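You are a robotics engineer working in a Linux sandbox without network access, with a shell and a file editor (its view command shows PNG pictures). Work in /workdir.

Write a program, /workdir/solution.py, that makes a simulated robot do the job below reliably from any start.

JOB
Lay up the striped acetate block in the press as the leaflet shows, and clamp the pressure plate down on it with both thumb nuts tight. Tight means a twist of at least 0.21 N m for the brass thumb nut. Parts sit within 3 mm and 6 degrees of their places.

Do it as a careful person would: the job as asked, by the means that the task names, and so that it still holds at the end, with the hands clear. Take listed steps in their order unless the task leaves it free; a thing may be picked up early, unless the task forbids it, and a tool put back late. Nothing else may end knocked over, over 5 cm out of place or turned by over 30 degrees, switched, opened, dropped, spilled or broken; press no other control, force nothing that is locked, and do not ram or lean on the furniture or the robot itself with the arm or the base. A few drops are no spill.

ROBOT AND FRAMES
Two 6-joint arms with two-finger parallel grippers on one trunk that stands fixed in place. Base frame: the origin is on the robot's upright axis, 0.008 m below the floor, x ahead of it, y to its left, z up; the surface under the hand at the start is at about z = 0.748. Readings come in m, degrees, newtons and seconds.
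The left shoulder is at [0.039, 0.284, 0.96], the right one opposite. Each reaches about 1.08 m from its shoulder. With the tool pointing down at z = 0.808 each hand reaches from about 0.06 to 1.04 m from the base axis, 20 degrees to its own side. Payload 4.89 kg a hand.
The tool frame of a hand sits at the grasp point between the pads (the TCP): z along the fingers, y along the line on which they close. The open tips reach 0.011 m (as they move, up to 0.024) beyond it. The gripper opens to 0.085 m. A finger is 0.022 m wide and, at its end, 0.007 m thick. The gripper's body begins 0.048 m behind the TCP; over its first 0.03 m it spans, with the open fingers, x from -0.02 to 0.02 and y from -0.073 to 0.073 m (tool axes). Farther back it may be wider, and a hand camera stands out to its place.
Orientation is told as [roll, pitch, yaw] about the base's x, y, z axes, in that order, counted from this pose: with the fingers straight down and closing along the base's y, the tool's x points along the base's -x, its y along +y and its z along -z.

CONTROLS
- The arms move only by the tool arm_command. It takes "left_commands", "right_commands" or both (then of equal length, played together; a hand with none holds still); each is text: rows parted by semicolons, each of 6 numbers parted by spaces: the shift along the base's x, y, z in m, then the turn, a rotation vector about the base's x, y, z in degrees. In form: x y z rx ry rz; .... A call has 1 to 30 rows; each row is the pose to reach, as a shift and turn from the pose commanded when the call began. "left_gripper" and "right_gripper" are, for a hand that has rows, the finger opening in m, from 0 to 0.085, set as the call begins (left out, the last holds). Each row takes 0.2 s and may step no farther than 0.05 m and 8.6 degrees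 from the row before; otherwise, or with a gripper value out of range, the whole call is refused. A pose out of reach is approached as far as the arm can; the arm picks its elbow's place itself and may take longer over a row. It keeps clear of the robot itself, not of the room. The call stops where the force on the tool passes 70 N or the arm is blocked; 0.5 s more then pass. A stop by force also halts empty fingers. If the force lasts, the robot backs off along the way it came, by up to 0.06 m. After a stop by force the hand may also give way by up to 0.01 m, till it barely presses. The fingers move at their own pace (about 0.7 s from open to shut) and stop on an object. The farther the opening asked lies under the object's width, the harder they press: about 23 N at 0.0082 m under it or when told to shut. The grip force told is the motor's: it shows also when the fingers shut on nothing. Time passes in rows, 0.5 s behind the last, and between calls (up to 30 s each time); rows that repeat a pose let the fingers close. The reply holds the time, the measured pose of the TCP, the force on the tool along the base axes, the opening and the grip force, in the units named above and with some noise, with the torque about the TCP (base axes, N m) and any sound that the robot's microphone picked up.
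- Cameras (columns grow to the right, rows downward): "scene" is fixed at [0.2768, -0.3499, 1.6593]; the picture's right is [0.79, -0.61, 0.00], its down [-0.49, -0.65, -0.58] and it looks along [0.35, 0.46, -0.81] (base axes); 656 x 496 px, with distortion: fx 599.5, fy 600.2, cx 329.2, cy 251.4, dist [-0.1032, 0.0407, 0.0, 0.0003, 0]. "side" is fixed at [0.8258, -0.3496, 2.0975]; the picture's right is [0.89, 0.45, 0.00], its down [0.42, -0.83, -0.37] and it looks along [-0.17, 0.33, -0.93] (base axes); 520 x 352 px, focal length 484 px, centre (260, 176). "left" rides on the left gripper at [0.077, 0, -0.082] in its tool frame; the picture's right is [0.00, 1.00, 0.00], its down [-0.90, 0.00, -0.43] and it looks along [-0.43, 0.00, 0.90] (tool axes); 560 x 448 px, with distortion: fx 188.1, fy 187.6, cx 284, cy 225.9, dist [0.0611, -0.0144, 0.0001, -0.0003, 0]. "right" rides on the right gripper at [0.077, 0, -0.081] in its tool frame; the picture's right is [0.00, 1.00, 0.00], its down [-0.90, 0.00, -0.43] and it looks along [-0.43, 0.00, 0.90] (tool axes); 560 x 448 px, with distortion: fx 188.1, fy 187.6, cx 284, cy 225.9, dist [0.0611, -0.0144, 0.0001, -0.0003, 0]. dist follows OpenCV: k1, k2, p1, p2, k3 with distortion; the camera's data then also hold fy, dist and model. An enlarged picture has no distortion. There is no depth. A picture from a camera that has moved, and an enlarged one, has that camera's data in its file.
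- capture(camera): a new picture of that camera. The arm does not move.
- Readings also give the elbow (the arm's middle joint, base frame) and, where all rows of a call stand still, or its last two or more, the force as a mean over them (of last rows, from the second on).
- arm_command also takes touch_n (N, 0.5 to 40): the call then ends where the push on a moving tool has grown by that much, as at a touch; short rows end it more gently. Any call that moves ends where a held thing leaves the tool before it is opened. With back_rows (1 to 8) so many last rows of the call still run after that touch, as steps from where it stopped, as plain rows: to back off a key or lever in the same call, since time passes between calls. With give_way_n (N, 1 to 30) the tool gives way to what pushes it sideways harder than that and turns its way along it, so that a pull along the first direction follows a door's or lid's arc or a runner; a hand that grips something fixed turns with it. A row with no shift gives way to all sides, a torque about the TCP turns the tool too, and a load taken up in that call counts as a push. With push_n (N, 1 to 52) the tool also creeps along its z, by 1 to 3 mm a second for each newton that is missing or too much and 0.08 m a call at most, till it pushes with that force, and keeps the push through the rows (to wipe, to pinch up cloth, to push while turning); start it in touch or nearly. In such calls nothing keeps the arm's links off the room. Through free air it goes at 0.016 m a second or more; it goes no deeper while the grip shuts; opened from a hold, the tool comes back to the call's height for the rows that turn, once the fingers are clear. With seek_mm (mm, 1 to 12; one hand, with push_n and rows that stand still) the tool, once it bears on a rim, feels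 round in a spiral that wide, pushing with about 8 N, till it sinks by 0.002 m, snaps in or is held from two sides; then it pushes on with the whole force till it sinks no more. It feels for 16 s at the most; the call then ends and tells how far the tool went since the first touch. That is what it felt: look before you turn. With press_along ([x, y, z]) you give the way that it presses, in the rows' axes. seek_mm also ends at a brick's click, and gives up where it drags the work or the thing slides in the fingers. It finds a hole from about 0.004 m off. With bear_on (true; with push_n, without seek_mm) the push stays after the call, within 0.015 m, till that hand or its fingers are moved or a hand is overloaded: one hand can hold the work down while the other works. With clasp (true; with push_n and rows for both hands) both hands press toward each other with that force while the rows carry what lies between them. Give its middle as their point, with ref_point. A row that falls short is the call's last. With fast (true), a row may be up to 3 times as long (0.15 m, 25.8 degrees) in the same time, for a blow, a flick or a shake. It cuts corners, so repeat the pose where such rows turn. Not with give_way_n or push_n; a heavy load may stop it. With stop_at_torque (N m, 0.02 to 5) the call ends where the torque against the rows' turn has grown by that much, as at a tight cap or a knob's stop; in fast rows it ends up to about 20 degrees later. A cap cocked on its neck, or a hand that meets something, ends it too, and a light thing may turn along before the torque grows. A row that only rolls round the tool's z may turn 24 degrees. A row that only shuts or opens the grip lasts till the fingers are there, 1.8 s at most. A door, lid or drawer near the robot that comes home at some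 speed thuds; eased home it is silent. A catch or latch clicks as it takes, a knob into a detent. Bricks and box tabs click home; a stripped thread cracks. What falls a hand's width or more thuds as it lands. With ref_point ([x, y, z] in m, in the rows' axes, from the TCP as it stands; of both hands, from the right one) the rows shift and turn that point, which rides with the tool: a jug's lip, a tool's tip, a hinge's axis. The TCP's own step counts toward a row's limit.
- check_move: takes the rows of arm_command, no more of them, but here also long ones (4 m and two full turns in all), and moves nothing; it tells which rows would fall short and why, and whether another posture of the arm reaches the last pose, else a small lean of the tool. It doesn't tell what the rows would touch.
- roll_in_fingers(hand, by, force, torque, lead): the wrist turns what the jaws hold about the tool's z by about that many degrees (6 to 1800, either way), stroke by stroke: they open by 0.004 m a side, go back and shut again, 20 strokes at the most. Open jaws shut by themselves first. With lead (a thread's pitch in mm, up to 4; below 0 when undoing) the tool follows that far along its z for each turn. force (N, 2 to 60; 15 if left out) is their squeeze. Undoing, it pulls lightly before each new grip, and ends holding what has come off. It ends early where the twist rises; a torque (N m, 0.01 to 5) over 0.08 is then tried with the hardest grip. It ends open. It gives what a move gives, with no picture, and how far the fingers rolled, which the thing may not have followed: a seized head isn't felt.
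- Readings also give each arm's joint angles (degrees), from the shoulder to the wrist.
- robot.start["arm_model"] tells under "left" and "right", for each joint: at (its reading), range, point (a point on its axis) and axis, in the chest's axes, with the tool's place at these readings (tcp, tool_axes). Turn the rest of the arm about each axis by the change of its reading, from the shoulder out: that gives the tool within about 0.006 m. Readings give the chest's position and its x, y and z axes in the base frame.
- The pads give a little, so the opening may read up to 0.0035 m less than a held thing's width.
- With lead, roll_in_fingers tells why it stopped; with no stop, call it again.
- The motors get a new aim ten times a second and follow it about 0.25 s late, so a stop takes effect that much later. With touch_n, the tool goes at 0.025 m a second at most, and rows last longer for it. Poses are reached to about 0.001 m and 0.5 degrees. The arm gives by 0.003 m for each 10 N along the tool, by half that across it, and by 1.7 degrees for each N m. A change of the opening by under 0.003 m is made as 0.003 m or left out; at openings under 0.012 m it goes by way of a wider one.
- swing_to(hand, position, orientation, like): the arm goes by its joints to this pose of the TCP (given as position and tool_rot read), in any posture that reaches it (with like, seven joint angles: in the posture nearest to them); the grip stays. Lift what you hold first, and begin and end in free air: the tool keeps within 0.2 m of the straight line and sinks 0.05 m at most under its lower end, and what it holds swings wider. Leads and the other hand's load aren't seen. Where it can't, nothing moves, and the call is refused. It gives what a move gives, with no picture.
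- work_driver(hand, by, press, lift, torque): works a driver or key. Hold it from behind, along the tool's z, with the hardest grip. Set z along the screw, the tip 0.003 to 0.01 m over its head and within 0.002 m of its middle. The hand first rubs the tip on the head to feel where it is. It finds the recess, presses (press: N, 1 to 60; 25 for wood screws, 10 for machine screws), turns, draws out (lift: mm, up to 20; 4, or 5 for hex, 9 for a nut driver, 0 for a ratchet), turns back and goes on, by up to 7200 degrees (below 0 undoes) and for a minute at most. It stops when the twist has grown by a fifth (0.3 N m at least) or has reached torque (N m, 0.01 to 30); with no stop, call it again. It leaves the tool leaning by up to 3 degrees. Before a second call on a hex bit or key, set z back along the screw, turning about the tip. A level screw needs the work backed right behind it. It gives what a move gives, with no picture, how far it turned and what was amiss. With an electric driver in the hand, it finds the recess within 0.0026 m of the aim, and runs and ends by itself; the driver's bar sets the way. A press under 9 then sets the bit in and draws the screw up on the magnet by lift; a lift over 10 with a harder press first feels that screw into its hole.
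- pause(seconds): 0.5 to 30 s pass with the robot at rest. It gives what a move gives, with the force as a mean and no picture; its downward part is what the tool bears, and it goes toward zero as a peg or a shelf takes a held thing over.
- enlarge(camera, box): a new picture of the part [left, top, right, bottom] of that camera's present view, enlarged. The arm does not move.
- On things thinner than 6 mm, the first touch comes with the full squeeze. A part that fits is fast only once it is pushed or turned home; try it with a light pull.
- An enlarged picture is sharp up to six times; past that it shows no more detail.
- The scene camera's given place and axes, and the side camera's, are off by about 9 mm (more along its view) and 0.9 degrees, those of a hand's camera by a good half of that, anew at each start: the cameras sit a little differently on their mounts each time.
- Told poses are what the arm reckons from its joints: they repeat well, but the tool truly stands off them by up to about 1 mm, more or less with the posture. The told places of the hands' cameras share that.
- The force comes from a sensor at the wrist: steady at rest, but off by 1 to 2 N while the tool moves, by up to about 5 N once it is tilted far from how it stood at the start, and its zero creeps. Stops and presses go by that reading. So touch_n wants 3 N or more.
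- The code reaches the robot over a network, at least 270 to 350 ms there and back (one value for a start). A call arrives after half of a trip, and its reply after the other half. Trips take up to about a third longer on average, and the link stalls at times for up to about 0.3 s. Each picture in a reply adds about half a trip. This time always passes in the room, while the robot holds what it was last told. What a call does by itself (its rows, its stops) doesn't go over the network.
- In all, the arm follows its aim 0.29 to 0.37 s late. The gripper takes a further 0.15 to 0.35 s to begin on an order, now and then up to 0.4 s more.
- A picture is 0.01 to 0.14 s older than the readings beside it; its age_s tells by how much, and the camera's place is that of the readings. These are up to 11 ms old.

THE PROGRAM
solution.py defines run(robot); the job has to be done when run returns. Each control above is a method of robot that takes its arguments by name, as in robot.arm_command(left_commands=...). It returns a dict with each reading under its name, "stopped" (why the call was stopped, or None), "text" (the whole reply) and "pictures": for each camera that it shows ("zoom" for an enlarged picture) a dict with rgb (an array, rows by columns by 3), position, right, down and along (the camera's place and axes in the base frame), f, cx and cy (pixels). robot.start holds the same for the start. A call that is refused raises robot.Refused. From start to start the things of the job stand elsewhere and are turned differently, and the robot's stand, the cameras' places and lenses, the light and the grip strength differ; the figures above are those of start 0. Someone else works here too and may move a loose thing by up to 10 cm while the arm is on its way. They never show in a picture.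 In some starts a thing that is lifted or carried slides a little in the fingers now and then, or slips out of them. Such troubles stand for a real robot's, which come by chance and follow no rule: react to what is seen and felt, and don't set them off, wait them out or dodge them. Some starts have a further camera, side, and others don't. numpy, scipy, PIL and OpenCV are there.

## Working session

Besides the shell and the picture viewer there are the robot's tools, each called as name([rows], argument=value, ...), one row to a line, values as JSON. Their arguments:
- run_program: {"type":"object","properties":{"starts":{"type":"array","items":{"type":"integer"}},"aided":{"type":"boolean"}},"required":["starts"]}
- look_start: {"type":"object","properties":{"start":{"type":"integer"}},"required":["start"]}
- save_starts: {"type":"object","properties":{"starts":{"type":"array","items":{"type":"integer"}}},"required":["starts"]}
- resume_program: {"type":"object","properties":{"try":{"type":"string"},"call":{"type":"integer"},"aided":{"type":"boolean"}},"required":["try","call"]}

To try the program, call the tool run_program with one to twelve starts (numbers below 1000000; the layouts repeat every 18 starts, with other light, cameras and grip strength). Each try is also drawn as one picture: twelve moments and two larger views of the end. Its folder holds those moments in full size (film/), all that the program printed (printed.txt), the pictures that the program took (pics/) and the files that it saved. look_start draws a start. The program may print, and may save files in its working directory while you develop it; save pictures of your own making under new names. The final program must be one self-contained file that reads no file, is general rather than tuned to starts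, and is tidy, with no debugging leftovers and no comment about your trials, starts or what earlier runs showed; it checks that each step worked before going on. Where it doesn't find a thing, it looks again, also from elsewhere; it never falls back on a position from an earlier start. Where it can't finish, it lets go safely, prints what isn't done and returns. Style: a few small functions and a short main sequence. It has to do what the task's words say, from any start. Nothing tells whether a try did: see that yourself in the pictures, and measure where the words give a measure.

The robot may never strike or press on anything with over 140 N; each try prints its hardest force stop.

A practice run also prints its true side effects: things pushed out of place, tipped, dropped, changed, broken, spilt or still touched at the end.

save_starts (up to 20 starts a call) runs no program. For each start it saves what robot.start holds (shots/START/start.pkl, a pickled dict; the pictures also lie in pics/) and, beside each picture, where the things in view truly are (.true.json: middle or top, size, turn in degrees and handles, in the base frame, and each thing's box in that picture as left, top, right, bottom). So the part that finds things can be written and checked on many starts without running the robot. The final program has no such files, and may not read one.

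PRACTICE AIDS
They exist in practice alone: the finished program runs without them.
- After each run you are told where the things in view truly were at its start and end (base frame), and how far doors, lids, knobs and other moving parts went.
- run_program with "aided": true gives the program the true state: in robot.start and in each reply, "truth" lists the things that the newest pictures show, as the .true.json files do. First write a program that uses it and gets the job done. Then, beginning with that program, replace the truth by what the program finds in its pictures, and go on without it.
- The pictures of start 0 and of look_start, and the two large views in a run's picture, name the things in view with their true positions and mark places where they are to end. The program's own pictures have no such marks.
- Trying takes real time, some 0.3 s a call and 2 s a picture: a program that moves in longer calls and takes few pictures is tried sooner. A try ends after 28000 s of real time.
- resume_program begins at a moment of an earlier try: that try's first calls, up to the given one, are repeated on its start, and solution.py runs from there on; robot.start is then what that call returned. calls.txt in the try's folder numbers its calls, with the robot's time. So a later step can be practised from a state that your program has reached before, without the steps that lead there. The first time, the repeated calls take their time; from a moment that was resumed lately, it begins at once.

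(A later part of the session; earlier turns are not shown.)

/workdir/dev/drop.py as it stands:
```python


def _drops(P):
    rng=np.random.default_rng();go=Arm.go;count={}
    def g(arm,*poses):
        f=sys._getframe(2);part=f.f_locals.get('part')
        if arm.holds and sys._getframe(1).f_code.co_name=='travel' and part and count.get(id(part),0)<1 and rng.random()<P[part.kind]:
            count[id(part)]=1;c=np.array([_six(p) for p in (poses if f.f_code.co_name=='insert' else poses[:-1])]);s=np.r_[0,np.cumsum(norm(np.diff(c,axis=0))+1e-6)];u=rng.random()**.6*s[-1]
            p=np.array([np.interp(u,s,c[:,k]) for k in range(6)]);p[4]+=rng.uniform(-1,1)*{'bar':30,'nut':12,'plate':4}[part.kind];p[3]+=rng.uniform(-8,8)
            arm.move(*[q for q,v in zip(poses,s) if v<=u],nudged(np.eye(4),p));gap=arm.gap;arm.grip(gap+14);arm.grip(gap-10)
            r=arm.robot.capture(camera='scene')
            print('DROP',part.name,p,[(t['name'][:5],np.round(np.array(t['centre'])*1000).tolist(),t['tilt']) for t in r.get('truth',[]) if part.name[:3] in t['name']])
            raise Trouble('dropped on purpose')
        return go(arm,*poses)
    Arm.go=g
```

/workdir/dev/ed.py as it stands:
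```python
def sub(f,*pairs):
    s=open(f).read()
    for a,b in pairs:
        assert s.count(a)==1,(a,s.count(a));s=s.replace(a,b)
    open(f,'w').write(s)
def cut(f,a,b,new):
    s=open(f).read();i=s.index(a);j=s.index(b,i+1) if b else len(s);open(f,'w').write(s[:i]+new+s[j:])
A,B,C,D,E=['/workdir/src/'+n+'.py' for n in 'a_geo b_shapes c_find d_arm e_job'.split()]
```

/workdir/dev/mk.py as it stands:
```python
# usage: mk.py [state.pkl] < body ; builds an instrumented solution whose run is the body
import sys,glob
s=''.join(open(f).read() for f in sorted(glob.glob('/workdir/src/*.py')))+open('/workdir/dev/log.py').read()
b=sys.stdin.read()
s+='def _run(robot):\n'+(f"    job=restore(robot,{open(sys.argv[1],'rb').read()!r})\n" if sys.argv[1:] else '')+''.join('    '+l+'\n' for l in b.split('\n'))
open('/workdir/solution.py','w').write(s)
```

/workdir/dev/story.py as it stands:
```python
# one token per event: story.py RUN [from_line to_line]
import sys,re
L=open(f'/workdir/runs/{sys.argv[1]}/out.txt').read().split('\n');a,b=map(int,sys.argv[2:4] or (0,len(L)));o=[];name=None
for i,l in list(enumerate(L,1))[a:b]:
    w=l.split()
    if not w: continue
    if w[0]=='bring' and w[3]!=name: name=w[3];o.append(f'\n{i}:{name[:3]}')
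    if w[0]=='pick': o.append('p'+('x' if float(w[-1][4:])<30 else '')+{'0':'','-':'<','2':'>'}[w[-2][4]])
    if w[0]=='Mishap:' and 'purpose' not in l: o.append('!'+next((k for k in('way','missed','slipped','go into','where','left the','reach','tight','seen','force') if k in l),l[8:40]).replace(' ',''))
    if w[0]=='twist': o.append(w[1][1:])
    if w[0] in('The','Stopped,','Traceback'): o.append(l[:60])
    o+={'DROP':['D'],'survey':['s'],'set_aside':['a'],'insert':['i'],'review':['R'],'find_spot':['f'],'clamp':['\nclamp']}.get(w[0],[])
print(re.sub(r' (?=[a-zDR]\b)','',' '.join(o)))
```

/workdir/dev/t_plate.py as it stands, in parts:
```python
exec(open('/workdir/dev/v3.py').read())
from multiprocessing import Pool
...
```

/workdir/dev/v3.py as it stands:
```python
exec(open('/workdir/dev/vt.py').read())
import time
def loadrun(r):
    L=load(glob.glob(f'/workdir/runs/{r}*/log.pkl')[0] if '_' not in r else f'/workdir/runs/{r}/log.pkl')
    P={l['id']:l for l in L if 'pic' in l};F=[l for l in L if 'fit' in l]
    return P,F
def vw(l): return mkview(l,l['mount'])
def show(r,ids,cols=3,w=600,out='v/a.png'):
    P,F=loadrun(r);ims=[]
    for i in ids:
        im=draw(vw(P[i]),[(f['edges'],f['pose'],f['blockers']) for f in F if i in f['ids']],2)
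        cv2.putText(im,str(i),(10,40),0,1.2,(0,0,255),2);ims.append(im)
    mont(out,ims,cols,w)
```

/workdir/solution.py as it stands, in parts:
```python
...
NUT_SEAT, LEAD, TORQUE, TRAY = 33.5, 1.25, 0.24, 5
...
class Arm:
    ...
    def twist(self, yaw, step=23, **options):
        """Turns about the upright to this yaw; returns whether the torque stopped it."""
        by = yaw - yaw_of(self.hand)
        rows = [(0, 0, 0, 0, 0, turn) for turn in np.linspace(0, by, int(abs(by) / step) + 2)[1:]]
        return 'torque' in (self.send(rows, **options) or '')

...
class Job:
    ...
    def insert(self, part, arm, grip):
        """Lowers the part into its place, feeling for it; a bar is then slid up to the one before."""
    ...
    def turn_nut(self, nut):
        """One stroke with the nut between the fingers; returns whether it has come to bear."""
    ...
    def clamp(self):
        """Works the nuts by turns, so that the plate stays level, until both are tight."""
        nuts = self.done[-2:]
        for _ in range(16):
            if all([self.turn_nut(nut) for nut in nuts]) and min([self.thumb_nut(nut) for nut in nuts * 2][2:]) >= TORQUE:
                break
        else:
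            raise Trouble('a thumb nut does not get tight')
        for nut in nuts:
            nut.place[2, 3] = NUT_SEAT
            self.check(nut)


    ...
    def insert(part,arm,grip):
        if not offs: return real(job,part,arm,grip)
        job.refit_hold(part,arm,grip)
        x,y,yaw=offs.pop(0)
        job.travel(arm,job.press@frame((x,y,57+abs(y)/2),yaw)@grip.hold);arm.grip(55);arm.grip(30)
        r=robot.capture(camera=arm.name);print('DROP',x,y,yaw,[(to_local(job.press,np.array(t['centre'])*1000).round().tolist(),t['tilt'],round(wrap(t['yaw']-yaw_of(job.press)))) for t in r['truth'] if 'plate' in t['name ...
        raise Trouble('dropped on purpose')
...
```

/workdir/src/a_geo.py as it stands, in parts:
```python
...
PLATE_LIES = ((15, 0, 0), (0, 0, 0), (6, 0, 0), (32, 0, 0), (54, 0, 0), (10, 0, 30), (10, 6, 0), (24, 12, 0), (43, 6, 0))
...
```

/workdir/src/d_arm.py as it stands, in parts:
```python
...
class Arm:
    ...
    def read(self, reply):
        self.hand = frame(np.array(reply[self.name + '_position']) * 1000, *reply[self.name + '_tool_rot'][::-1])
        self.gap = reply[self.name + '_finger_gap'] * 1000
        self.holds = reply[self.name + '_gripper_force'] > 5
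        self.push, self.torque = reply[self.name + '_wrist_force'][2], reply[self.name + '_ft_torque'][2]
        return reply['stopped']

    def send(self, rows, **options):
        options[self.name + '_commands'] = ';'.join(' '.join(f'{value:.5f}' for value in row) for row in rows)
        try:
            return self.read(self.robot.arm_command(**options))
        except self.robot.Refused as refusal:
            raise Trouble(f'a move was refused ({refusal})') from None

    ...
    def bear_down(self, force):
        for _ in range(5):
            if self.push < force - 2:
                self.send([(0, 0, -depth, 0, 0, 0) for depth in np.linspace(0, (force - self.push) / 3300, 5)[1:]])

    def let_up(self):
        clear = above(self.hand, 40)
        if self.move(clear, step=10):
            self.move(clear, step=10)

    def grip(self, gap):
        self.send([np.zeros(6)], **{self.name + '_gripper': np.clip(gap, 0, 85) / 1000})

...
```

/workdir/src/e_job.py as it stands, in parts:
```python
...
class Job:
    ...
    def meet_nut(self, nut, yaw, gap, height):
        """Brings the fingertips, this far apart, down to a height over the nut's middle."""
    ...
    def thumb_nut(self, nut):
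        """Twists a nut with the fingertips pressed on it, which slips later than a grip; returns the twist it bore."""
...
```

```bash
cd /workdir
for s in 109 124; do echo == $s; sed -n '/^clamp/,$p' runs/033_start$s/out.txt | grep -v "^turn_nut\|gripper\|touch_n" | sed -n '/torque aga\|thumb_nut/,$p' | cut -c1-135 | sed 's/  */ /g' | head -90; done
```

```text
== 109
thumb_nut #586 t=1228 thumb nut
 push 29.4 15.2
 twist 0.29
thumb_nut #598 t=1258 thumb nut
 push 30.5 15.2
 twist 0.25
thumb_nut #610 t=1287 thumb nut
 push 30.1 15.6
 twist 0.23
thumb_nut #621 t=1316 thumb nut
 push 30.6 15.2
 twist 0.26
 #640 l {'_torque': 0.1} [887.4 131.8 808.5 0.2 -0.1 114.6] F [-0.5, 1.4, 0.3] T -0.14 gap 29.6 17.7 stopped in row 2 (left hand):
 #649 r {'_torque': 0.1} [708.5 42.2 807.3 0.5 -0.3 114.2] F [-1.1, -1.1, -0.6] T -0.15 gap 29.6 16.7 stopped in row 2 (right han
thumb_nut #650 t=1386 thumb nut
 push 29.5 15.6
 #662 l {} [888.5 132.1 826.7 0.1 -0.3 -39.9] F [0.3, 0.9, 0.2] T -0.01 gap 15.2 0.0 stopped in row 4 (left hand): the held thing 
 twist -0.07
thumb_nut #663 t=1419 thumb nut
 push 29.6 15.2
 twist 0.34
thumb_nut #675 t=1448 thumb nut
 #684 l {} [889.3 131.4 819.9 0.1 0.1 39.8] F [-0.3, -1.8, 2.5] T 0.01 gap 12.4 0.1 stopped in row 4 (left hand): the held thing
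 push 16.7 15.6
 twist 0.17
thumb_nut #687 t=1479 thumb nut
 push 29.7 15.2
 twist 0.27
 #706 l {'_torque': 0.1} [887.5 132.4 808.3 0.4 0.1 113.2] F [-1.2, 0.9, 1.0] T -0.18 gap 29.6 21.4 stopped in row 2 (left hand):
 #715 r {'_torque': 0.1} [709.1 42.1 807.5 0.3 -0.2 113.9] F [-0.5, -1.3, -0.5] T -0.18 gap 29.6 20.6 stopped in row 2 (right han
thumb_nut #716 t=1550 thumb nut
 push 30.0 15.6
 twist 0.29
thumb_nut #728 t=1580 thumb nut
 push 29.6 15.2
 twist 0.28
thumb_nut #740 t=1611 thumb nut
 push 29.8 15.6
 twist 0.25
thumb_nut #751 t=1640 thumb nut
 push 30.2 16.0
 twist 0.29
check #762 t=1668 thumb nut
 fit inspect pic87 q=0.83 [-0.1 0.3 -0.2 0. -0. -0. ] black [26.1 0.8 23.2] 0
check #766 t=1679 thumb nut
 fit inspect pic88 q=0.83 [ 0.2 -0.4 -0. -0. -0. -0. ] brass [ 0.9 -0.2 -0.6] 0
The block is laid up and clamped.
END real 2044
== 124
thumb_nut #556 t=1203 thumb nut
 push 30.3 11.2
 #567 l {} [797.7 185.8 835.5 -0.2 0. -40.1] F [-0.1, 0.1, 0.4] T -0.01 gap 14.4 0.1 stopped in row 4 (left hand): the held thing
 twist 0.07
thumb_nut #568 t=1235 thumb nut
 push 29.5 15.6
 twist 0.27
thumb_nut #580 t=1266 thumb nut
 push 30.4 12.4
 #590 l {} [799.3 185.5 827.7 -0.4 0.1 29.2] F [-2.1, -1.7, 5.9] T 0.04 gap 9.2 0.0 stopped in row 4 (left hand): the held thing 
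 twist 0.01
thumb_nut #591 t=1293 thumb nut
 push 29.9 14.9
 twist 0.26
 #610 l {'_torque': 0.1} [797.3 186.2 814. 0.1 0.2 113. ] F [1.6, -0.7, 0.5] T -0.19 gap 29.6 19.3 stopped in row 2 (left hand):
 #619 r {'_torque': 0.1} [600.1 219.3 815.3 0.1 0.1 114.1] F [0.0, 0.0, 0.7] T -0.12 gap 29.6 19.6 stopped in row 2 (right hand):
thumb_nut #620 t=1364 thumb nut
 push 29.2 14.9
 twist 0.3
thumb_nut #632 t=1395 thumb nut
 push 29.0 15.6
 twist 0.24
thumb_nut #643 t=1424 thumb nut
 push 30.1 15.6
 twist 0.27
thumb_nut #654 t=1453 thumb nut
 push 29.0 15.2
 twist 0.29
check #664 t=1479 thumb nut
 fit inspect pic86 q=0.78 [ 0.6 -0.3 0.2 -0. -0. 0. ] brass [ 0.8 1. -0.9] 0
check #668 t=1490 thumb nut
 fit inspect pic87 q=0.79 [ 0.5 0.2 0.1 0. -0. 0. ] black [-25.9 1. 23. ] 0
The block is laid up and clamped.
END real 1634
```

```bash
cd /workdir && cut -c1-170 runs/028_start13/out.txt | sed 's/  */ /g' | grep -v "touch_n" | head -70; ls runs/028_start13 | head
```

```text
RES [-172.0]
 #13 l {'gripper': 0.0} [701.3 198.4 810.2 -0.4 0.1 15. ] F [-0.8, -1.6, 0.0] T 0.04 gap 30.1 36.6 
RES side 0 [(0.13, 0.08, [-172.0]), (0.17, 0.14, [-172.0])]
 #25 l {'gripper': 0.0} [880. 108.9 811. -0.2 0. 14.7] F [-0.3, -2.8, -0.8] T -0.06 gap 29.4 35.7 
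RES side 1 [(0.25, 0.14, [-172.0])]
RES top 0 15 22 4 45 F 21.0 15.4 [0.2, 19.4, 0.17, 0.17] 0.0 [-172.0]
RES top 1 15 22 4 45 F 20.8 15.4 [0.23, 21.1, 0.2, 0.17] -0.01 [-173.0]
 #61 l {'gripper': 0.0} [879.5 108.8 810.1 0.2 0. 14.9] F [-0.7, -0.2, 0.0] T -0.03 gap 29.4 35.6 
RES side 1 [(0.33, 0.21, [-173.0]), (0.38, 0.26, [-173.0]), (0.29, 0.13, [-173.0])]
RES top 0 15 32 4 45 F 52.6 15.7 [0.28, 25.8, 0.24, 0.24] -0.02 [-173.0]
RES top 1 15 32 4 45 F 30.8 15.7 [0.29, 29.9, 0.28, 0.27] -0.02 [-175.0]
RES top 1 15 32 4 45 F 30.1 15.7 [0.3, 28.9, 0.28, 0.28] -0.02 [-176.0]
 #115 l {'gripper': 0.0} [879.9 108.7 811. 0.4 -0.1 14.9] F [-1.2, -1.1, -0.1] T 0.01 gap 29.4 35.4 
RES side 1 [(0.24, 0.13, [-176.0]), (0.26, 0.13, [-177.0]), (0.32, 0.26, [-177.0])]
RES top 0 15 32 8 45 F 31.2 16.0 [0.3, 29.6, 0.26, 0.27] -0.02 [-177.0]
RES top 1 15 32 8 45 F 31.0 15.7 [0.32, 29.6, 0.31, 0.31] -0.01 [-177.0]
 #161 l {} [702.4 197.6 823.4 0. 0. 87.8] F [-0.5, 1.1, 0.2] T 0.0 gap 14.7 0.1 stopped in row 3 (left hand): the held thing left the tool; the comman
RES top 0 15 32 16 100 F 35.4 14.7 [0.0, 0.2, -0.01, -0.01] -0.02 [-177.0]
 #178 l {} [ 880. 108.9 830.4 -0.1 -0.3 -100. ] F [-0.8, 0.0, -0.9] T -0.02 gap 15.4 0.0 stopped in row 3 (left hand): the held thing left the tool; the comman
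RES top 1 15 32 16 100 F 31.1 13.4 [0.2, 31.2, 0.19, 0.2] -0.02 [-179.0]
RES top 1 20 32 4 45 F 31.7 30.700000000000003 [0.26, 27.1, 0.01, 0.02] -0.03 [-179.0]
RES top 1 20 32 4 45 F 30.4 19.5 [0.27, 27.7, 0.26, 0.21] -0.03 [177.0]
 #213 l {'gripper': 0.0} [879.9 109.1 811. -0.2 0.1 15.1] F [-1.3, -0.6, -0.5] T 0.03 gap 30.1 36.0 
RES side 1 [(0.26, 0.02, [177.0]), (0.19, -0.05, [177.0]), (0.24, 0.08, [177.0]), (0.3, 0.11, [177.0])]
END real 1091
calls.txt
film
film.png
out.txt
pics
printed.txt
solution.py
```

```bash
cd /workdir && ls runs/033_start119 | grep state | sort -V | tail -1; tail -12 runs/033_start119/out.txt | cut -c1-120; python dev/mk.py runs/033_start119/$(ls runs/033_start119 | grep state | sort -V | tail -1) <<'EOF'
def yaw(arm):
    r=robot.capture(camera=arm.name);return [t['yaw'] for t in r['truth'] if 'nut' in t['name']]
nut=job.done[-2]
for rep in range(2):
    arm=job.meet_nut(nut,20,40,-3);arm.read(robot.pause(seconds=1));zero=arm.torque
    print('RES before',yaw(arm),zero)
    arm.grip(0);o=[]
    for k in range(24):
        arm.send([(0,0,0,0,0,-.5)]);r=robot.pause(seconds=1.5);o.append(round(r[arm.name+'_ft_torque'][2]-zero,2))
        if k%6==5: print('RES',o,yaw(arm),r[arm.name+'_wrist_force']);o=[]
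    arm.grip(40)
arm=job.meet_nut(nut,-20,40,-3);arm.read(robot.pause(seconds=1));zero=arm.torque;arm.grip(0);o=[]
for k in range(42):
    arm.send([(0,0,0,0,0,.5 if k<12 else 3)]);r=robot.pause(seconds=1);o.append(round(r[arm.name+'_ft_torque'][2]-zero,2))
    if k%6==5: print('RES undo',o,yaw(arm));o=[]
arm.grip(40)
EOF
```

```text
state622.pkl
thumb_nut #612 t=1259 thumb nut
   push 30.1 15.2
   twist 0.31
thumb_nut #622 t=1283 thumb nut
   push 29.7 15.2
   twist 0.27
check #632 t=1308 thumb nut
   fit inspect pic90 q=0.87 [ 0.1  0.6  0.1  0.  -0.   0. ] brass [ 0.6 -0.1 -1.2] 0
check #636 t=1317 thumb nut
   fit inspect pic91 q=0.89 [ 0.3  0.3  0.4 -0.  -0.   0. ] black [-24.9   0.8  24.2] 0
The block is laid up and clamped.
END real 1337
```

resume_program(try="033_start119", call=641, aided=true)

```text
start 119: the program ran to its end; ended at 1673 s after 221 calls; force stops 0; side effects: none; picture: runs/037_start119/film.png
truly, at the start (base frame, m): acetate press middle [0.655, 0.163, 0.757], turned -114.0 degrees; black acetate bar middle [0.664, -0.165, 0.744], turned -89.0 degrees; cream acetate bar middle [0.711, 0.424, 0.744], turned 49.0 degrees; brown acetate bar middle [0.744, -0.161, 0.744], turned -85.0 degrees; orange acetate bar middle [0.708, 0.489, 0.744], turned -90.0 degrees; teal acetate bar middle [0.626, 0.532, 0.744], turned -88.0 degrees; red acetate bar middle [0.78, 0.001, 0.744], turned 76.0 degrees; yellow acetate bar middle [0.695, 0.348, 0.744], turned -106.0 degrees; red acetate bar middle [0.628, 0.486, 0.744], turned -88.0 degrees; teal acetate bar middle [0.704, -0.01, 0.744], turned 150.0 degrees; orange acetate bar middle [0.778, 0.296, 0.739], turned 45.0 degrees; brown acetate bar middle [0.632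, 0.352, 0.744], turned -137.0 degrees; cream acetate bar middle [0.662, -0.105, 0.744], turned -85.0 degrees; black acetate bar middle [0.626, -0.046, 0.744], turned 17.0 degrees; pressure plate middle [0.794, 0.446, 0.749], turned -88.0 degrees; brass thumb nut middle [0.824, -0.057, 0.743], turned -87.0 degrees
truly, at the end (base frame, m): acetate press middle [0.655, 0.163, 0.757], turned -114.0 degrees; black acetate bar middle [0.686, 0.232, 0.753], turned 66.0 degrees; cream acetate bar middle [0.68, 0.221, 0.753], turned 66.0 degrees; brown acetate bar middle [0.676, 0.21, 0.753], turned 66.0 degrees; orange acetate bar middle [0.671, 0.198, 0.753], turned -114.0 degrees; teal acetate bar middle [0.666, 0.188, 0.753], turned 66.0 degrees; red acetate bar middle [0.65, 0.152, 0.753], turned 66.0 degrees; yellow acetate bar middle [0.656, 0.164, 0.753], turned -114.0 degrees; red acetate bar middle [0.662, 0.177, 0.753], turned 66.0 degrees; teal acetate bar middle [0.645, 0.141, 0.753], turned 66.0 degrees; orange acetate bar middle [0.641, 0.13, 0.753], turned 66.0 degrees; brown acetate bar middle [0.636, 0.118, 0.753], turned -114.0 degrees; cream acetate bar middle [0.631, 0.107, 0.753], turned 66.0 degrees; black acetate bar middle [0.626, 0.095, 0.753], turned 66.0 degrees; pressure plate middle [0.655, 0.163, 0.766], turned 66.0 degrees; brass thumb nut middle [0.696, 0.255, 0.778], turned -80.0 degrees
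```

```bash
cd /workdir && grep "RES\|Trace\|Error\|Trouble" runs/037_start119/out.txt | cut -c1-150
```

```text
RES before [-111.0] 0.0
RES [0.11, 0.07, 0.14, -0.02, 0.27, 0.19] [-112.0] [-1.6, 1.5, 0.3]
RES [-0.01, 0.07, 0.05, 0.23, 0.17, 0.14] [-112.0] [-0.8, 1.3, -2.2]
RES [0.15, 0.11, 0.06, 0.06, 0.0, -0.03] [-113.0] [-0.4, 0.4, -6.4]
RES [0.16, 0.17, 0.12, 0.16, -0.03, 0.13] [-113.0] [-1.5, 1.5, -4.1]
RES before [-113.0] -0.02
RES [0.24, 0.19, 0.06, 0.13, 0.1, 0.22] [-114.0] [-1.3, 1.7, -4.7]
RES [0.1, 0.25, 0.25, 0.17, 0.12, 0.16] [-115.0] [-1.3, 0.9, -5.0]
RES [0.29, 0.14, 0.12, 0.24, 0.18, 0.06] [-115.0] [-0.6, 0.8, -5.6]
RES [0.18, -0.02, 0.06, 0.01, 0.0, -0.07] [-115.0] [-0.6, 0.6, -8.2]
RES undo [0.01, 0.01, -0.17, 0.09, -0.12, -0.03] [-115.0]
RES undo [0.06, -0.04, 0.07, 0.07, 0.06, 0.01] [-115.0]
RES undo [0.03, 0.01, -0.19, -0.14, -0.01, -0.27] [-113.0]
RES undo [0.02, -0.04, -0.2, -0.18, 0.1, 0.08] [-112.0]
RES undo [-0.04, -0.19, -0.13, -0.19, -0.22, -0.15] [-110.0]
RES undo [-0.15, -0.11, -0.16, -0.16, -0.14, -0.16] [-98.0]
RES undo [-0.09, -0.1, -0.06, -0.06, -0.04, -0.05] [-80.0]
```

```bash
cd /workdir && python dev/mk.py runs/033_start119/state622.pkl <<'EOF'
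def yaw(arm):
    r=robot.capture(camera=arm.name);return [round(t['yaw']) for t in r['truth'] if 'nut' in t['name']][0]
nut=job.done[-2]
def ramp(tag,arm,zero,by,n):
    o=[]
    for k in range(n):
        arm.send([(0,0,0,0,0,by/2),(0,0,0,0,0,by)]);o.append(f'{yaw(arm)}:{100*(arm.torque-zero):.0f}')
    print('RES',tag,*o)
def side(by,n,gap):
    arm=job.meet_nut(nut,-by*n/2,40,-3);arm.read(robot.pause(seconds=1));zero=arm.torque;arm.grip(gap);ramp(f'side{gap} {by}',arm,zero,by,n);arm.grip(40)
def top(by,n,F):
    arm=job.meet_nut(nut,-by*n/2,15,7.5);arm.read(robot.pause(seconds=1));zero=arm.torque;arm.bear_down(F);ramp(f'top{F} {by}',arm,zero,by,n);print('RES F',arm.push);arm.let_up()
top(4,16,31);top(-4,26,31)
side(4,18,26);side(-4,26,26)
job.thumb_nut(nut);print('RES',yaw(nut.arm));job.thumb_nut(nut);print('RES',yaw(nut.arm));job.thumb_nut(nut);print('RES',yaw(nut.arm))
side(4,20,0);side(-4,30,0)
job.thumb_nut(nut);print('RES',yaw(nut.arm))
EOF
```

```text
(no output)
```

resume_program(try="033_start119", call=641, aided=true)

```text
start 119: the program ran to its end; ended at 1740 s after 365 calls; force stops 0; side effects: none; picture: runs/038_start119/film.png
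truly, at the start (base frame, m): acetate press middle [0.655, 0.163, 0.757], turned -114.0 degrees; black acetate bar middle [0.664, -0.165, 0.744], turned -89.0 degrees; cream acetate bar middle [0.711, 0.424, 0.744], turned 49.0 degrees; brown acetate bar middle [0.744, -0.161, 0.744], turned -85.0 degrees; orange acetate bar middle [0.708, 0.489, 0.744], turned -90.0 degrees; teal acetate bar middle [0.626, 0.532, 0.744], turned -88.0 degrees; red acetate bar middle [0.78, 0.001, 0.744], turned 76.0 degrees; yellow acetate bar middle [0.695, 0.348, 0.744], turned -106.0 degrees; red acetate bar middle [0.628, 0.486, 0.744], turned -88.0 degrees; teal acetate bar middle [0.704, -0.01, 0.744], turned 150.0 degrees; orange acetate bar middle [0.778, 0.296, 0.739], turned 45.0 degrees; brown acetate bar middle [0.632, 0.352, 0.744], turned -137.0 degrees; cream acetate bar middle [0.662, -0.105, 0.744], turned -85.0 degrees; black acetate bar middle [0.626, -0.046, 0.744], turned 17.0 degrees; pressure plate middle [0.794, 0.446, 0.749], turned -88.0 degrees; brass thumb nut middle [0.824, -0.057, 0.743], turned -87.0 degrees
truly, at the end (base frame, m): acetate press middle [0.655, 0.163, 0.757], turned -114.0 degrees; black acetate bar middle [0.685, 0.232, 0.753], turned 66.0 degrees; cream acetate bar middle [0.68, 0.221, 0.753], turned 66.0 degrees; brown acetate bar middle [0.676, 0.21, 0.753], turned 66.0 degrees; orange acetate bar middle [0.67, 0.198, 0.753], turned -114.0 degrees; teal acetate bar middle [0.665, 0.188, 0.753], turned 66.0 degrees; red acetate bar middle [0.649, 0.152, 0.753], turned 66.0 degrees; yellow acetate bar middle [0.655, 0.164, 0.753], turned -114.0 degrees; red acetate bar middle [0.661, 0.177, 0.753], turned 66.0 degrees; teal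 acetate bar middle [0.645, 0.141, 0.753], turned 66.0 degrees; orange acetate bar middle [0.641, 0.13, 0.753], turned 66.0 degrees; brown acetate bar middle [0.636, 0.118, 0.753], turned -114.0 degrees; cream acetate bar middle [0.631, 0.107, 0.753], turned 66.0 degrees; black acetate bar middle [0.626, 0.095, 0.753], turned 66.0 degrees; pressure plate middle [0.655, 0.164, 0.766], turned 67.0 degrees; brass thumb nut middle [0.695, 0.255, 0.778], turned -109.0 degrees
```

```bash
cd /workdir && grep "RES\|Trace\|Error\|Trouble\|twist\|gripper" runs/038_start119/out.txt | cut -c1-330 | sed 's/.*gap/gap/'
```

```text
RES top31 4 -111:-31 -110:-28 -110:-24 -110:-25 -110:-30 -110:-22 -110:-18 -110:-18 -110:-17 -110:-20 -110:-19 -110:-2 -110:1 -110:-3 -110:-1 -110:-3
RES F 2.3
RES top31 -4 -110:19 -110:27 -110:22 -110:23 -110:22 -110:19 -110:16 -110:9 -110:-4 -110:16 -110:18 -110:20 -110:19 -110:22 -110:16 -110:19 -110:8 -110:17 -110:13 -110:19 -110:18 -110:17 -110:18 -110:16 -110:13 -110:17
RES F 28.1
gap 30.0 18.9 
RES side26 4 -110:-12 -110:-20 -110:-21 -110:-13 -110:-12 -110:-9 -110:-12 -109:-16 -109:-14 -109:-11 -109:-22 -109:-20 -109:-15 -109:-9 -109:-6 -109:-16 -109:-16 -109:-15
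gap 30.0 20.6 
RES side26 -4 -109:5 -109:11 -109:18 -109:16 -109:12 -109:13 -109:17 -109:18 -109:13 -109:8 -109:13 -109:19 -109:15 -109:13 -109:14 -109:19 -109:17 -109:14 -109:7 -109:12 -109:18 -109:14 -109:9 -109:13 -109:22 -109:17
   twist 0.05
RES -109
   twist 0.12
RES -110
   twist 0.27
RES -110
gap 30.0 41.1 
RES side0 4 -110:-17 -110:-20 -110:-23 -109:-38 -107:-32 -107:-25 -106:-9 -106:-21 -106:-28 -104:-34 -100:-26 -97:-25 -93:-14 -89:-14 -85:-11 -81:-13 -77:-9 -73:-7 -69:-10 -65:-10
gap 30.0 41.0 
RES side0 -4 -69:9 -73:13 -76:12 -81:15 -84:14 -88:18 -90:20 -90:17 -92:16 -94:30 -97:31 -100:36 -103:30 -103:30 -103:19 -104:30 -104:30 -105:39 -106:32 -106:22 -106:20 -106:30 -107:28 -107:30 -107:20 -107:34 -107:39 -108:32 -108:25 -108:17
   twist 0.22
RES -109
```

```bash
cd /workdir && cat > /tmp/e.py <<'EOF'
import sys; sys.path.insert(0,'/workdir/dev')
from ed import *
sub(E,('''        """Works the nuts by turns, so that the plate stays level, until both are tight."""
        nuts = self.done[-2:]
        for _ in range(16):
            if all([self.turn_nut(nut) for nut in nuts]) and min([self.thumb_nut(nut) for nut in nuts * 2][2:]) >= TORQUE:
                break
''','''        """Works the nuts by turns, so that the plate stays level, until each has twice borne the full twist."""
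        nuts, proofs = self.done[-2:], np.zeros(2)
        for _ in range(20):
            if proofs.all() or all([self.turn_nut(nut) for nut in nuts]):
                proofs += [self.thumb_nut(nut) >= TORQUE for nut in nuts]
            if proofs.min() >= 2:
                break
'''))
sub('/workdir/dev/drop.py',("count.get(id(part),0)<1","count.get(id(part),0)<(4 if part.kind=='nut' else 1)"),("count[id(part)]=1;","count[id(part)]=count.get(id(part),0)+1;"),("'nut':12","'nut':5"),("p[3]+=rng.uniform(-8,8)","p[3]+=rng.uniform(-1,1)*(8 if part.kind=='bar' else 4)"))
EOF
python /tmp/e.py
(cat src/*.py dev/log.py dev/drop.py; echo "_drops(dict(bar=.25,plate=.6,nut=.8))") > solution.py; python -c "import ast;ast.parse(open('solution.py').read())"
```

```text
(no output)
```

run_program(starts=[111,114,115,116,118], aided=true)

```text
start 111: the program ran to its end; ended at 4094 s after 1839 calls; force stops 0; side effects: none; picture: runs/039_start111/film.png
truly, at the start (base frame, m): acetate press middle [0.685, 0.106, 0.773], turned -40.0 degrees; black acetate bar middle [0.581, -0.209, 0.76], turned -96.0 degrees; cream acetate bar middle [0.596, 0.391, 0.76], turned -91.0 degrees; brown acetate bar middle [0.661, -0.214, 0.76], turned -92.0 degrees; orange acetate bar middle [0.677, 0.435, 0.76], turned -93.0 degrees; teal acetate bar middle [0.598, 0.482, 0.76], turned -91.0 degrees; red acetate bar middle [0.571, -0.054, 0.76], turned -71.0 degrees; yellow acetate bar middle [0.686, 0.29, 0.76], turned -128.0 degrees; red acetate bar middle [0.597, 0.437, 0.76], turned -91.0 degrees; teal acetate bar middle [0.668, -0.094, 0.76], turned -92.0 degrees; orange acetate bar middle [0.665, 0.386, 0.76], turned 94.0 degrees; brown acetate bar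 middle [0.596, 0.345, 0.76], turned -91.0 degrees; cream acetate bar middle [0.669, -0.056, 0.76], turned -124.0 degrees; black acetate bar middle [0.645, -0.143, 0.76], turned 161.0 degrees; pressure plate middle [0.761, 0.388, 0.765], turned -91.0 degrees; brass thumb nut middle [0.752, -0.119, 0.758], turned -94.0 degrees
truly, at the end (base frame, m): acetate press middle [0.685, 0.106, 0.773], turned -40.0 degrees; black acetate bar middle [0.743, 0.058, 0.769], turned 140.0 degrees; cream acetate bar middle [0.734, 0.066, 0.769], turned 140.0 degrees; brown acetate bar middle [0.648, 0.138, 0.769], turned 140.0 degrees; orange acetate bar middle [0.715, 0.082, 0.769], turned 140.0 degrees; teal acetate bar middle [0.706, 0.089, 0.769], turned 140.0 degrees; red acetate bar middle [0.675, 0.115, 0.769], turned -40.0 degrees; yellow acetate bar middle [0.686, 0.106, 0.769], turned -40.0 degrees; red acetate bar middle [0.697, 0.097, 0.769], turned 140.0 degrees; teal acetate bar middle [0.667, 0.122, 0.769], turned 140.0 degrees; orange acetate bar middle [0.658, 0.129, 0.769], turned 140.0 degrees; brown acetate bar middle [0.725, 0.074, 0.769], turned 140.0 degrees; cream acetate bar middle [0.639, 0.145, 0.769], turned 140.0 degrees; black acetate bar middle [0.629, 0.154, 0.769], turned 140.0 degrees; pressure plate middle [0.686, 0.106, 0.782], turned 140.0 degrees; brass thumb nut middle [0.762, 0.042, 0.793], turned 169.0 degrees

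start 114: the program ran to its end; ended at 1796 s after 699 calls; force stops 0; side effects: none; picture: runs/039_start114/film.png
truly, at the start (base frame, m): acetate press middle [0.828, 0.114, 0.76], turned 127.0 degrees; black acetate bar middle [0.734, -0.235, 0.747], turned -90.0 degrees; cream acetate bar middle [0.781, 0.302, 0.747], turned 98.0 degrees; brown acetate bar middle [0.814, -0.233, 0.747], turned -86.0 degrees; orange acetate bar middle [0.793, 0.423, 0.747], turned -89.0 degrees; teal acetate bar middle [0.711, 0.465, 0.747], turned -87.0 degrees; red acetate bar middle [0.81, -0.076, 0.747], turned -115.0 degrees; yellow acetate bar middle [0.708, 0.299, 0.747], turned -165.0 degrees; red acetate bar middle [0.713, 0.419, 0.747], turned -87.0 degrees; teal acetate bar middle [0.81, -0.113, 0.747], turned -86.0 degrees; orange acetate bar middle [0.798, 0.331, 0.747], turned -89.0 degrees; brown acetate bar middle [0.804, 0.384, 0.747], turned 85.0 degrees; cream acetate bar middle [0.768, -0.155, 0.747], turned 53.0 degrees; black acetate bar middle [0.822, -0.171, 0.747], turned -18.0 degrees; pressure plate middle [0.88, 0.381, 0.752], turned -87.0 degrees; brass thumb nut middle [0.896, -0.13, 0.746], turned -88.0 degrees
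truly, at the end (base frame, m): acetate press middle [0.828, 0.114, 0.76], turned 127.0 degrees; black acetate bar middle [0.873, 0.054, 0.756], turned 127.0 degrees; cream acetate bar middle [0.783, 0.313, 0.747], turned 94.0 degrees; brown acetate bar middle [0.859, 0.074, 0.756], turned -53.0 degrees; orange acetate bar middle [0.767, 0.291, 0.744], turned -4.0 degrees; teal acetate bar middle [0.813, 0.134, 0.756], turned -53.0 degrees; red acetate bar middle [0.838, 0.103, 0.756], turned 127.0 degrees; yellow acetate bar middle [0.829, 0.114, 0.756], turned 127.0 degrees; red acetate bar middle [0.821, 0.125, 0.756], turned 127.0 degrees; teal acetate bar middle [0.845, 0.093, 0.756], turned -53.0 degrees; orange acetate bar middle [0.851, 0.084, 0.756], turned -53.0 degrees; brown acetate bar middle [0.804, 0.384, 0.747], turned 85.0 degrees; cream acetate bar middle [0.866, 0.064, 0.756], turned 127.0 degrees; black acetate bar middle [0.822, -0.171, 0.747], turned -18.0 degrees; pressure plate middle [0.88, 0.381, 0.752], turned -87.0 degrees; brass thumb nut middle [0.896, -0.13, 0.746], turned -88.0 degrees

start 115: the program ran to its end; ended at 3283 s after 1421 calls; force stops 0; side effects: none; picture: runs/039_start115/film.png
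truly, at the start (base frame, m): acetate press middle [0.677, 0.068, 0.764], turned -91.0 degrees; black acetate bar middle [0.612, -0.275, 0.751], turned -93.0 degrees; cream acetate bar middle [0.725, 0.322, 0.751], turned 97.0 degrees; brown acetate bar middle [0.692, -0.277, 0.751], turned -89.0 degrees; orange acetate bar middle [0.718, 0.367, 0.751], turned -94.0 degrees; teal acetate bar middle [0.64, 0.417, 0.751], turned -92.0 degrees; red acetate bar middle [0.619, -0.192, 0.751], turned 152.0 degrees; yellow acetate bar middle [0.615, 0.231, 0.751], turned 118.0 degrees; red acetate bar middle [0.638, 0.371, 0.751], turned -92.0 degrees; teal acetate bar middle [0.725, -0.111, 0.751], turned -76.0 degrees; orange acetate bar middle [0.7, 0.246, 0.751], turned -29.0 degrees; brown acetate bar middle [0.634, 0.279, 0.751], turned -92.0 degrees; cream acetate bar middle [0.753, -0.053, 0.746], turned 136.0 degrees; black acetate bar middle [0.693, -0.217, 0.751], turned -93.0 degrees; pressure plate middle [0.801, 0.318, 0.756], turned -92.0 degrees; brass thumb nut middle [0.779, -0.178, 0.749], turned -91.0 degrees
truly, at the end (base frame, m): acetate press middle [0.677, 0.068, 0.764], turned -91.0 degrees; black acetate bar middle [0.677, 0.142, 0.759], turned 90.0 degrees; cream acetate bar middle [0.676, 0.005, 0.76], turned -91.0 degrees; brown acetate bar middle [0.676, 0.017, 0.76], turned -91.0 degrees; orange acetate bar middle [0.677, 0.03, 0.76], turned 89.0 degrees; teal acetate bar middle [0.677, 0.092, 0.759], turned 89.0 degrees; red acetate bar middle [0.677, 0.053, 0.759], turned 89.0 degrees; yellow acetate bar middle [0.677, 0.067, 0.759], turned 89.0 degrees; red acetate bar middle [0.677, 0.081, 0.759], turned 89.0 degrees; teal acetate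 bar middle [0.677, 0.041, 0.759], turned -91.0 degrees; orange acetate bar middle [0.677, 0.104, 0.759], turned 89.0 degrees; brown acetate bar middle [0.677, 0.117, 0.759], turned 89.0 degrees; cream acetate bar middle [0.677, 0.129, 0.759], turned 89.0 degrees; black acetate bar middle [0.676, -0.007, 0.76], turned 89.0 degrees; pressure plate middle [0.677, 0.068, 0.772], turned 89.0 degrees; brass thumb nut middle [0.676, -0.032, 0.784], turned -57.0 degrees

start 116: the program ran to its end; ended at 1869 s after 751 calls; force stops 0; side effects: none; picture: runs/039_start116/film.png
truly, at the start (base frame, m): acetate press middle [0.652, 0.057, 0.776], turned 153.0 degrees; black acetate bar middle [0.603, -0.28, 0.763], turned -91.0 degrees; cream acetate bar middle [0.591, 0.32, 0.763], turned -89.0 degrees; brown acetate bar middle [0.683, -0.278, 0.763], turned -87.0 degrees; orange acetate bar middle [0.67, 0.368, 0.763], turned -91.0 degrees; teal acetate bar middle [0.589, 0.412, 0.763], turned -89.0 degrees; red acetate bar middle [0.607, -0.187, 0.763], turned 104.0 degrees; yellow acetate bar middle [0.584, 0.246, 0.763], turned -101.0 degrees; red acetate bar middle [0.59, 0.366, 0.763], turned -89.0 degrees; teal acetate bar middle [0.67, -0.159, 0.763], turned 61.0 degrees; orange acetate bar middle [0.702, 0.274, 0.763], turned 145.0 degrees; brown acetate bar middle [0.678, 0.176, 0.758], turned -101.0 degrees; cream acetate bar middle [0.586, -0.155, 0.763], turned -94.0 degrees; black acetate bar middle [0.697, -0.201, 0.763], turned -100.0 degrees; pressure plate middle [0.756, 0.324, 0.768], turned -89.0 degrees; brass thumb nut middle [0.766, -0.176, 0.762], turned -89.0 degrees
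truly, at the end (base frame, m): acetate press middle [0.652, 0.057, 0.776], turned 153.0 degrees; black acetate bar middle [0.719, 0.023, 0.772], turned 153.0 degrees; cream acetate bar middle [0.708, 0.028, 0.772], turned -27.0 degrees; brown acetate bar middle [0.608, 0.079, 0.772], turned 153.0 degrees; orange acetate bar middle [0.62, 0.073, 0.772], turned 153.0 degrees; teal acetate bar middle [0.63, 0.068, 0.772], turned -27.0 degrees; red acetate bar middle [0.665, 0.05, 0.772], turned 153.0 degrees; yellow acetate bar middle [0.652, 0.056, 0.772], turned 153.0 degrees; red acetate bar middle [0.64, 0.063, 0.772], turned -27.0 degrees; teal acetate bar middle [0.675, 0.044, 0.772], turned 153.0 degrees; orange acetate bar middle [0.685, 0.039, 0.772], turned 153.0 degrees; brown acetate bar middle [0.697, 0.034, 0.772], turned 153.0 degrees; cream acetate bar middle [0.597, 0.085, 0.772], turned 153.0 degrees; black acetate bar middle [0.586, 0.091, 0.772], turned 153.0 degrees; pressure plate middle [0.652, 0.057, 0.785], turned -27.0 degrees; brass thumb nut middle [0.768, -0.177, 0.762], turned -88.0 degrees

start 118: the program ran to its end; ended at 3172 s after 1372 calls; force stops 0; side effects: none; picture: runs/039_start118/film.png
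truly, at the start (base frame, m): acetate press middle [0.632, 0.042, 0.764], turned 23.0 degrees; black acetate bar middle [0.587, -0.282, 0.751], turned -97.0 degrees; cream acetate bar middle [0.669, 0.312, 0.751], turned -69.0 degrees; brown acetate bar middle [0.667, -0.29, 0.751], turned -93.0 degrees; orange acetate bar middle [0.727, 0.358, 0.751], turned -98.0 degrees; teal acetate bar middle [0.652, 0.412, 0.751], turned -96.0 degrees; red acetate bar middle [0.696, -0.141, 0.751], turned -85.0 degrees; yellow acetate bar middle [0.688, 0.221, 0.751], turned -36.0 degrees; red acetate bar middle [0.648, 0.366, 0.751], turned -96.0 degrees; teal acetate bar middle [0.678, -0.17, 0.751], turned -93.0 degrees; orange acetate bar middle [0.736, 0.155, 0.746], turned 78.0 degrees; brown acetate bar middle [0.639, 0.274, 0.751], turned -96.0 degrees; cream acetate bar middle [0.573, -0.186, 0.751], turned -37.0 degrees; black acetate bar middle [0.683, -0.239, 0.751], turned 9.0 degrees; pressure plate middle [0.808, 0.304, 0.756], turned -96.0 degrees; brass thumb nut middle [0.761, -0.199, 0.749], turned -95.0 degrees
truly, at the end (base frame, m): acetate press middle [0.632, 0.042, 0.764], turned 23.0 degrees; black acetate bar middle [0.701, 0.072, 0.76], turned 23.0 degrees; cream acetate bar middle [0.576, 0.018, 0.759], turned 23.0 degrees; brown acetate bar middle [0.679, 0.062, 0.76], turned -157.0 degrees; orange acetate bar middle [0.599, 0.027, 0.759], turned -157.0 degrees; teal acetate bar middle [0.609, 0.032, 0.759], turned -157.0 degrees; red acetate bar middle [0.62, 0.036, 0.759], turned -157.0 degrees; yellow acetate bar middle [0.633, 0.042, 0.759], turned 23.0 degrees; red acetate bar middle [0.646, 0.048, 0.759], turned -157.0 degrees;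 teal acetate bar middle [0.656, 0.052, 0.759], turned -157.0 degrees; orange acetate bar middle [0.667, 0.057, 0.759], turned 23.0 degrees; brown acetate bar middle [0.587, 0.022, 0.759], turned -157.0 degrees; cream acetate bar middle [0.69, 0.067, 0.76], turned 23.0 degrees; black acetate bar middle [0.563, 0.012, 0.759], turned 23.0 degrees; pressure plate middle [0.632, 0.042, 0.772], turned -156.0 degrees; brass thumb nut middle [0.724, 0.082, 0.784], turned -7.0 degrees
```

```bash
cd /workdir; sed -i "s/'clamp':\['\\\\nclamp'\]/'clamp':['\\\\nclamp'],'draw_out':['o'],'roll_again':['r']/" dev/story.py; for s in 111 114 115 116 118; do echo "== $s"; python dev/story.py 039_start$s | grep -v "^[0-9]*:...pi $" | tr '\n' ' ' | cut -c1-900; echo; grep "^DROP thumb" runs/039_start$s/out.txt | sed 's/.*\[(//; s/.brass.,//; s/\.0//g' | tr '\n' ' '; echo; done
```

```text
== 111
fs  27:bropiDss pxap<api  96:yelpiDss pxapi  159:bropiDsspa !leftthessp !missedsspa px !wheress px<ap<api  276:thupiDssp<aDssp<aDssp< !missedssp<a !leftthessp<aDsspip !wheresspiDsspi !leftthessp<aDssp<aDssp<aDssp<arpi  clamp 0.02 .04 .27 0.01 .03 .21 0.01 .22 .22 .1 .25 .26 .28 0.02 .02 0.01 .29 .22 .28 .21 .28 .05 !tightR !seen  clamp .01 .24 0.12 0.14 .23 0.01 .22 .01 0.01 .27 .28 0.19 .17 .01 .02 .23 .2 .26 .28 .26 The block is laid up and clamped. 

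 [742, -148, 758], 180)]  [562, -53, 758], 180)]  [567, -52, 758], 180)]  [376, 9, 754], 0)]  [762, 42, 801], 0)]  [762, 42, 801], 0)]  [762, 42, 801], 0)]  [762, 42, 801], 0)] 
== 114
fs  6:blapaDss pxapi  47:crepaDss pxap<api  87:bropapiDss pxap<api  137:orasssspi  160:teapapi  181:redpiDss px !wheress px<ap<api  243:redpiDss pxap<api  292:orapiDsssssss Stopped, as the orange bar is not to be seen. Not done: oran 


== 115
fs  20:crepiDss pxap<api  88:redpiDss px !wheress pxap< !wheress pxap<api  183:orapiDsspa pxap<api  230:bropiDss pxap<api  276:blapi !leftthess pxapiDss pxapi  332:thupiDsspiDssp<aDssp<arp !missedsspipiDssp<aDssp<aDsspiDssp<arpi  clamp .12 .26 .17 .12 .22 .01 .17 .02 .31 .32 0.01 .28 .26 .3 The block is laid up and clamped. 

 [614, -81, 746], 18)] DROP thumb nut [635.9 -64.3 843.6   3.    1.1 -32.2] []  [469, -33, 744], 180)]  [676, -32, 791], 0)]  [676, -32, 791], 0)]  [676, -32, 791], 0)]  [676, -32, 791], 0)] 
== 116
fs  17:crep !missedss pxapi  55:orapiDss pxap<api  92:tea pxapiDss pxap<api  135:redpiDss pxap<api  213:bropiDss px !wheress px<ap<api  292:thupiDssp<aDsssssss Stopped, as the thumb nut is not to be seen. Not done: thumb 

 [768, -177, 762], 0)]  [768, -177, 762], 0)] 
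== 118
fs  6:blapiDss px<ap<api  64:orapiDss pxap<api  114:redpiDss pxap<api  161:redpiDss pxap<api  218:bropiDss pxapi  266:prepiDssosspi  299:thupiDsspiDsspiDsspipiDsspiDsssssssp< !waysspiDssp< !missedssssp<aDssp<arpi  clamp .19 .09 .31 .0 .18 .25 .23 .22 .31 .26 The block is laid up and clamped. 

 [654, 54, 784], 0)]  [659, 38, 784], 0)]  [687, 60, 784], 0)]  [724, 82, 791], 0)]  [724, 82, 791], 0)]  [723, 82, 791], 0)]  [723, 82, 791], 0)] 
```

```bash
cd /workdir && sed -n '/^thumb_nut/,$p' runs/039_start111/out.txt | grep -v "^turn_nut\|gripper\|_torque\|survey" | cut -c1-150 | sed 's/  */ /g; s/stopped in row/r/; s/(.* hand): the//; s/force on the tool.*//; s/ t=.*//' | head -64; for s in 115 118; do sed -n '/^thumb_nut/,$p' runs/039_start$s/out.txt | grep "push\|twist" | tr -d '\n' | sed 's/  */ /g; s/push/|/g; s/twist//g'; echo; done
```

```text
thumb_nut #1205
 push 30.6 15.6
 twist -0.02
thumb_nut #1216
 push 31.7 16.1
 #1224 l {} [608.9 170.4 825. 0.1 0. 37.6] F [0.0, 0.8, 6.2] T 0.04 gap 7.3 0.1 r 1  held thing left the tool; t
 twist 0.04
thumb_nut #1240
 push 30.6 16.1
 twist 0.27
thumb_nut #1252
 push 31.2 15.6
 #1262 l {} [608.2 171.9 839.7 -0.2 -0.4 -39.9] F [0.8, 0.6, 1.0] T -0.01 gap 15.2 0.0 r 4  held thing left the tool;
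 twist -0.01
thumb_nut #1278
 push 30.5 14.7
 #1289 l {} [761.7 43.4 837.3 0.1 0. -39.9] F [0.8, 1.1, 0.6] T 0.0 gap 15.2 0.0 r 4  held thing left the tool; t
 twist 0.03
thumb_nut #1290
 push 30.5 12.1
 twist 0.21
thumb_nut #1315
 push 31.9 13.6
 twist -0.01
thumb_nut #1326
 push 29.0 7.9
 twist 0.22
thumb_nut #1349
 push 31.0 8.8
 twist 0.22
thumb_nut #1360
 push 31.6 9.9
 twist 0.1
thumb_nut #1385
 push 29.4 8.8
 twist 0.25
thumb_nut #1396
 push 29.4 15.2
 twist 0.26
thumb_nut #1405
 push 32.9 15.6
 twist 0.28
thumb_nut #1414
 push 29.6 9.700000000000001
 #1423 l {} [610.4 170.4 824.7 -0.2 0. 27.4] F [1.7, -0.2, 2.3] T -0.01 gap 14.3 0.1 r 4  held thing left the tool
 twist -0.02
thumb_nut #1424
 push 32.8 16.7
 #1434 l {} [763.9 41.5 825.1 -0.5 -0.1 27.3] F [1.7, -0.7, 3.5] T 0.02 gap 14.7 0.1 r 4  held thing left the tool;
 twist 0.02
thumb_nut #1435
 push 29.9 16.1
 #1442 l {} [610.9 171. 825. 0. 0.1 38. ] F [0.6, 0.5, 2.9] T 0.0 gap 14.7 0.1 r 2  held thing left the tool; t
 twist -0.01
thumb_nut #1443
 push 30.0 15.6
 twist 0.29
thumb_nut #1453
 push 29.3 15.6
 twist 0.22
thumb_nut #1461
 push 30.1 14.7
 twist 0.28
thumb_nut #1472
 | 29.8 15.6  0.12 | 30.2 15.2  0.26 | 17.8 15.2  0.17 | 29.8 16.400000000000002  0.12 | 29.5 15.6  0.22 | 30.2 12.3  0.01 | 29.2 13.299999999999999  0.17 | 29.2 16.400000000000002  0.02 | 29.4 15.2  0.31 | 30.9 15.6  0.32 | 30.2 14.4  -0.01 | 30.0 15.2  0.28 | 31.1 15.6  0.26 | 30.8 16.0  0.3
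 | 29.7 15.6  0.19 | 29.6 15.6  0.09 | 29.8 15.6  0.31 | 30.9 12.0  0.0 | 29.9 15.6  0.18 | 30.3 15.6  0.25 | 30.2 15.6  0.23 | 29.7 15.6  0.22 | 30.7 16.0  0.31 | 29.3 16.0  0.26
```

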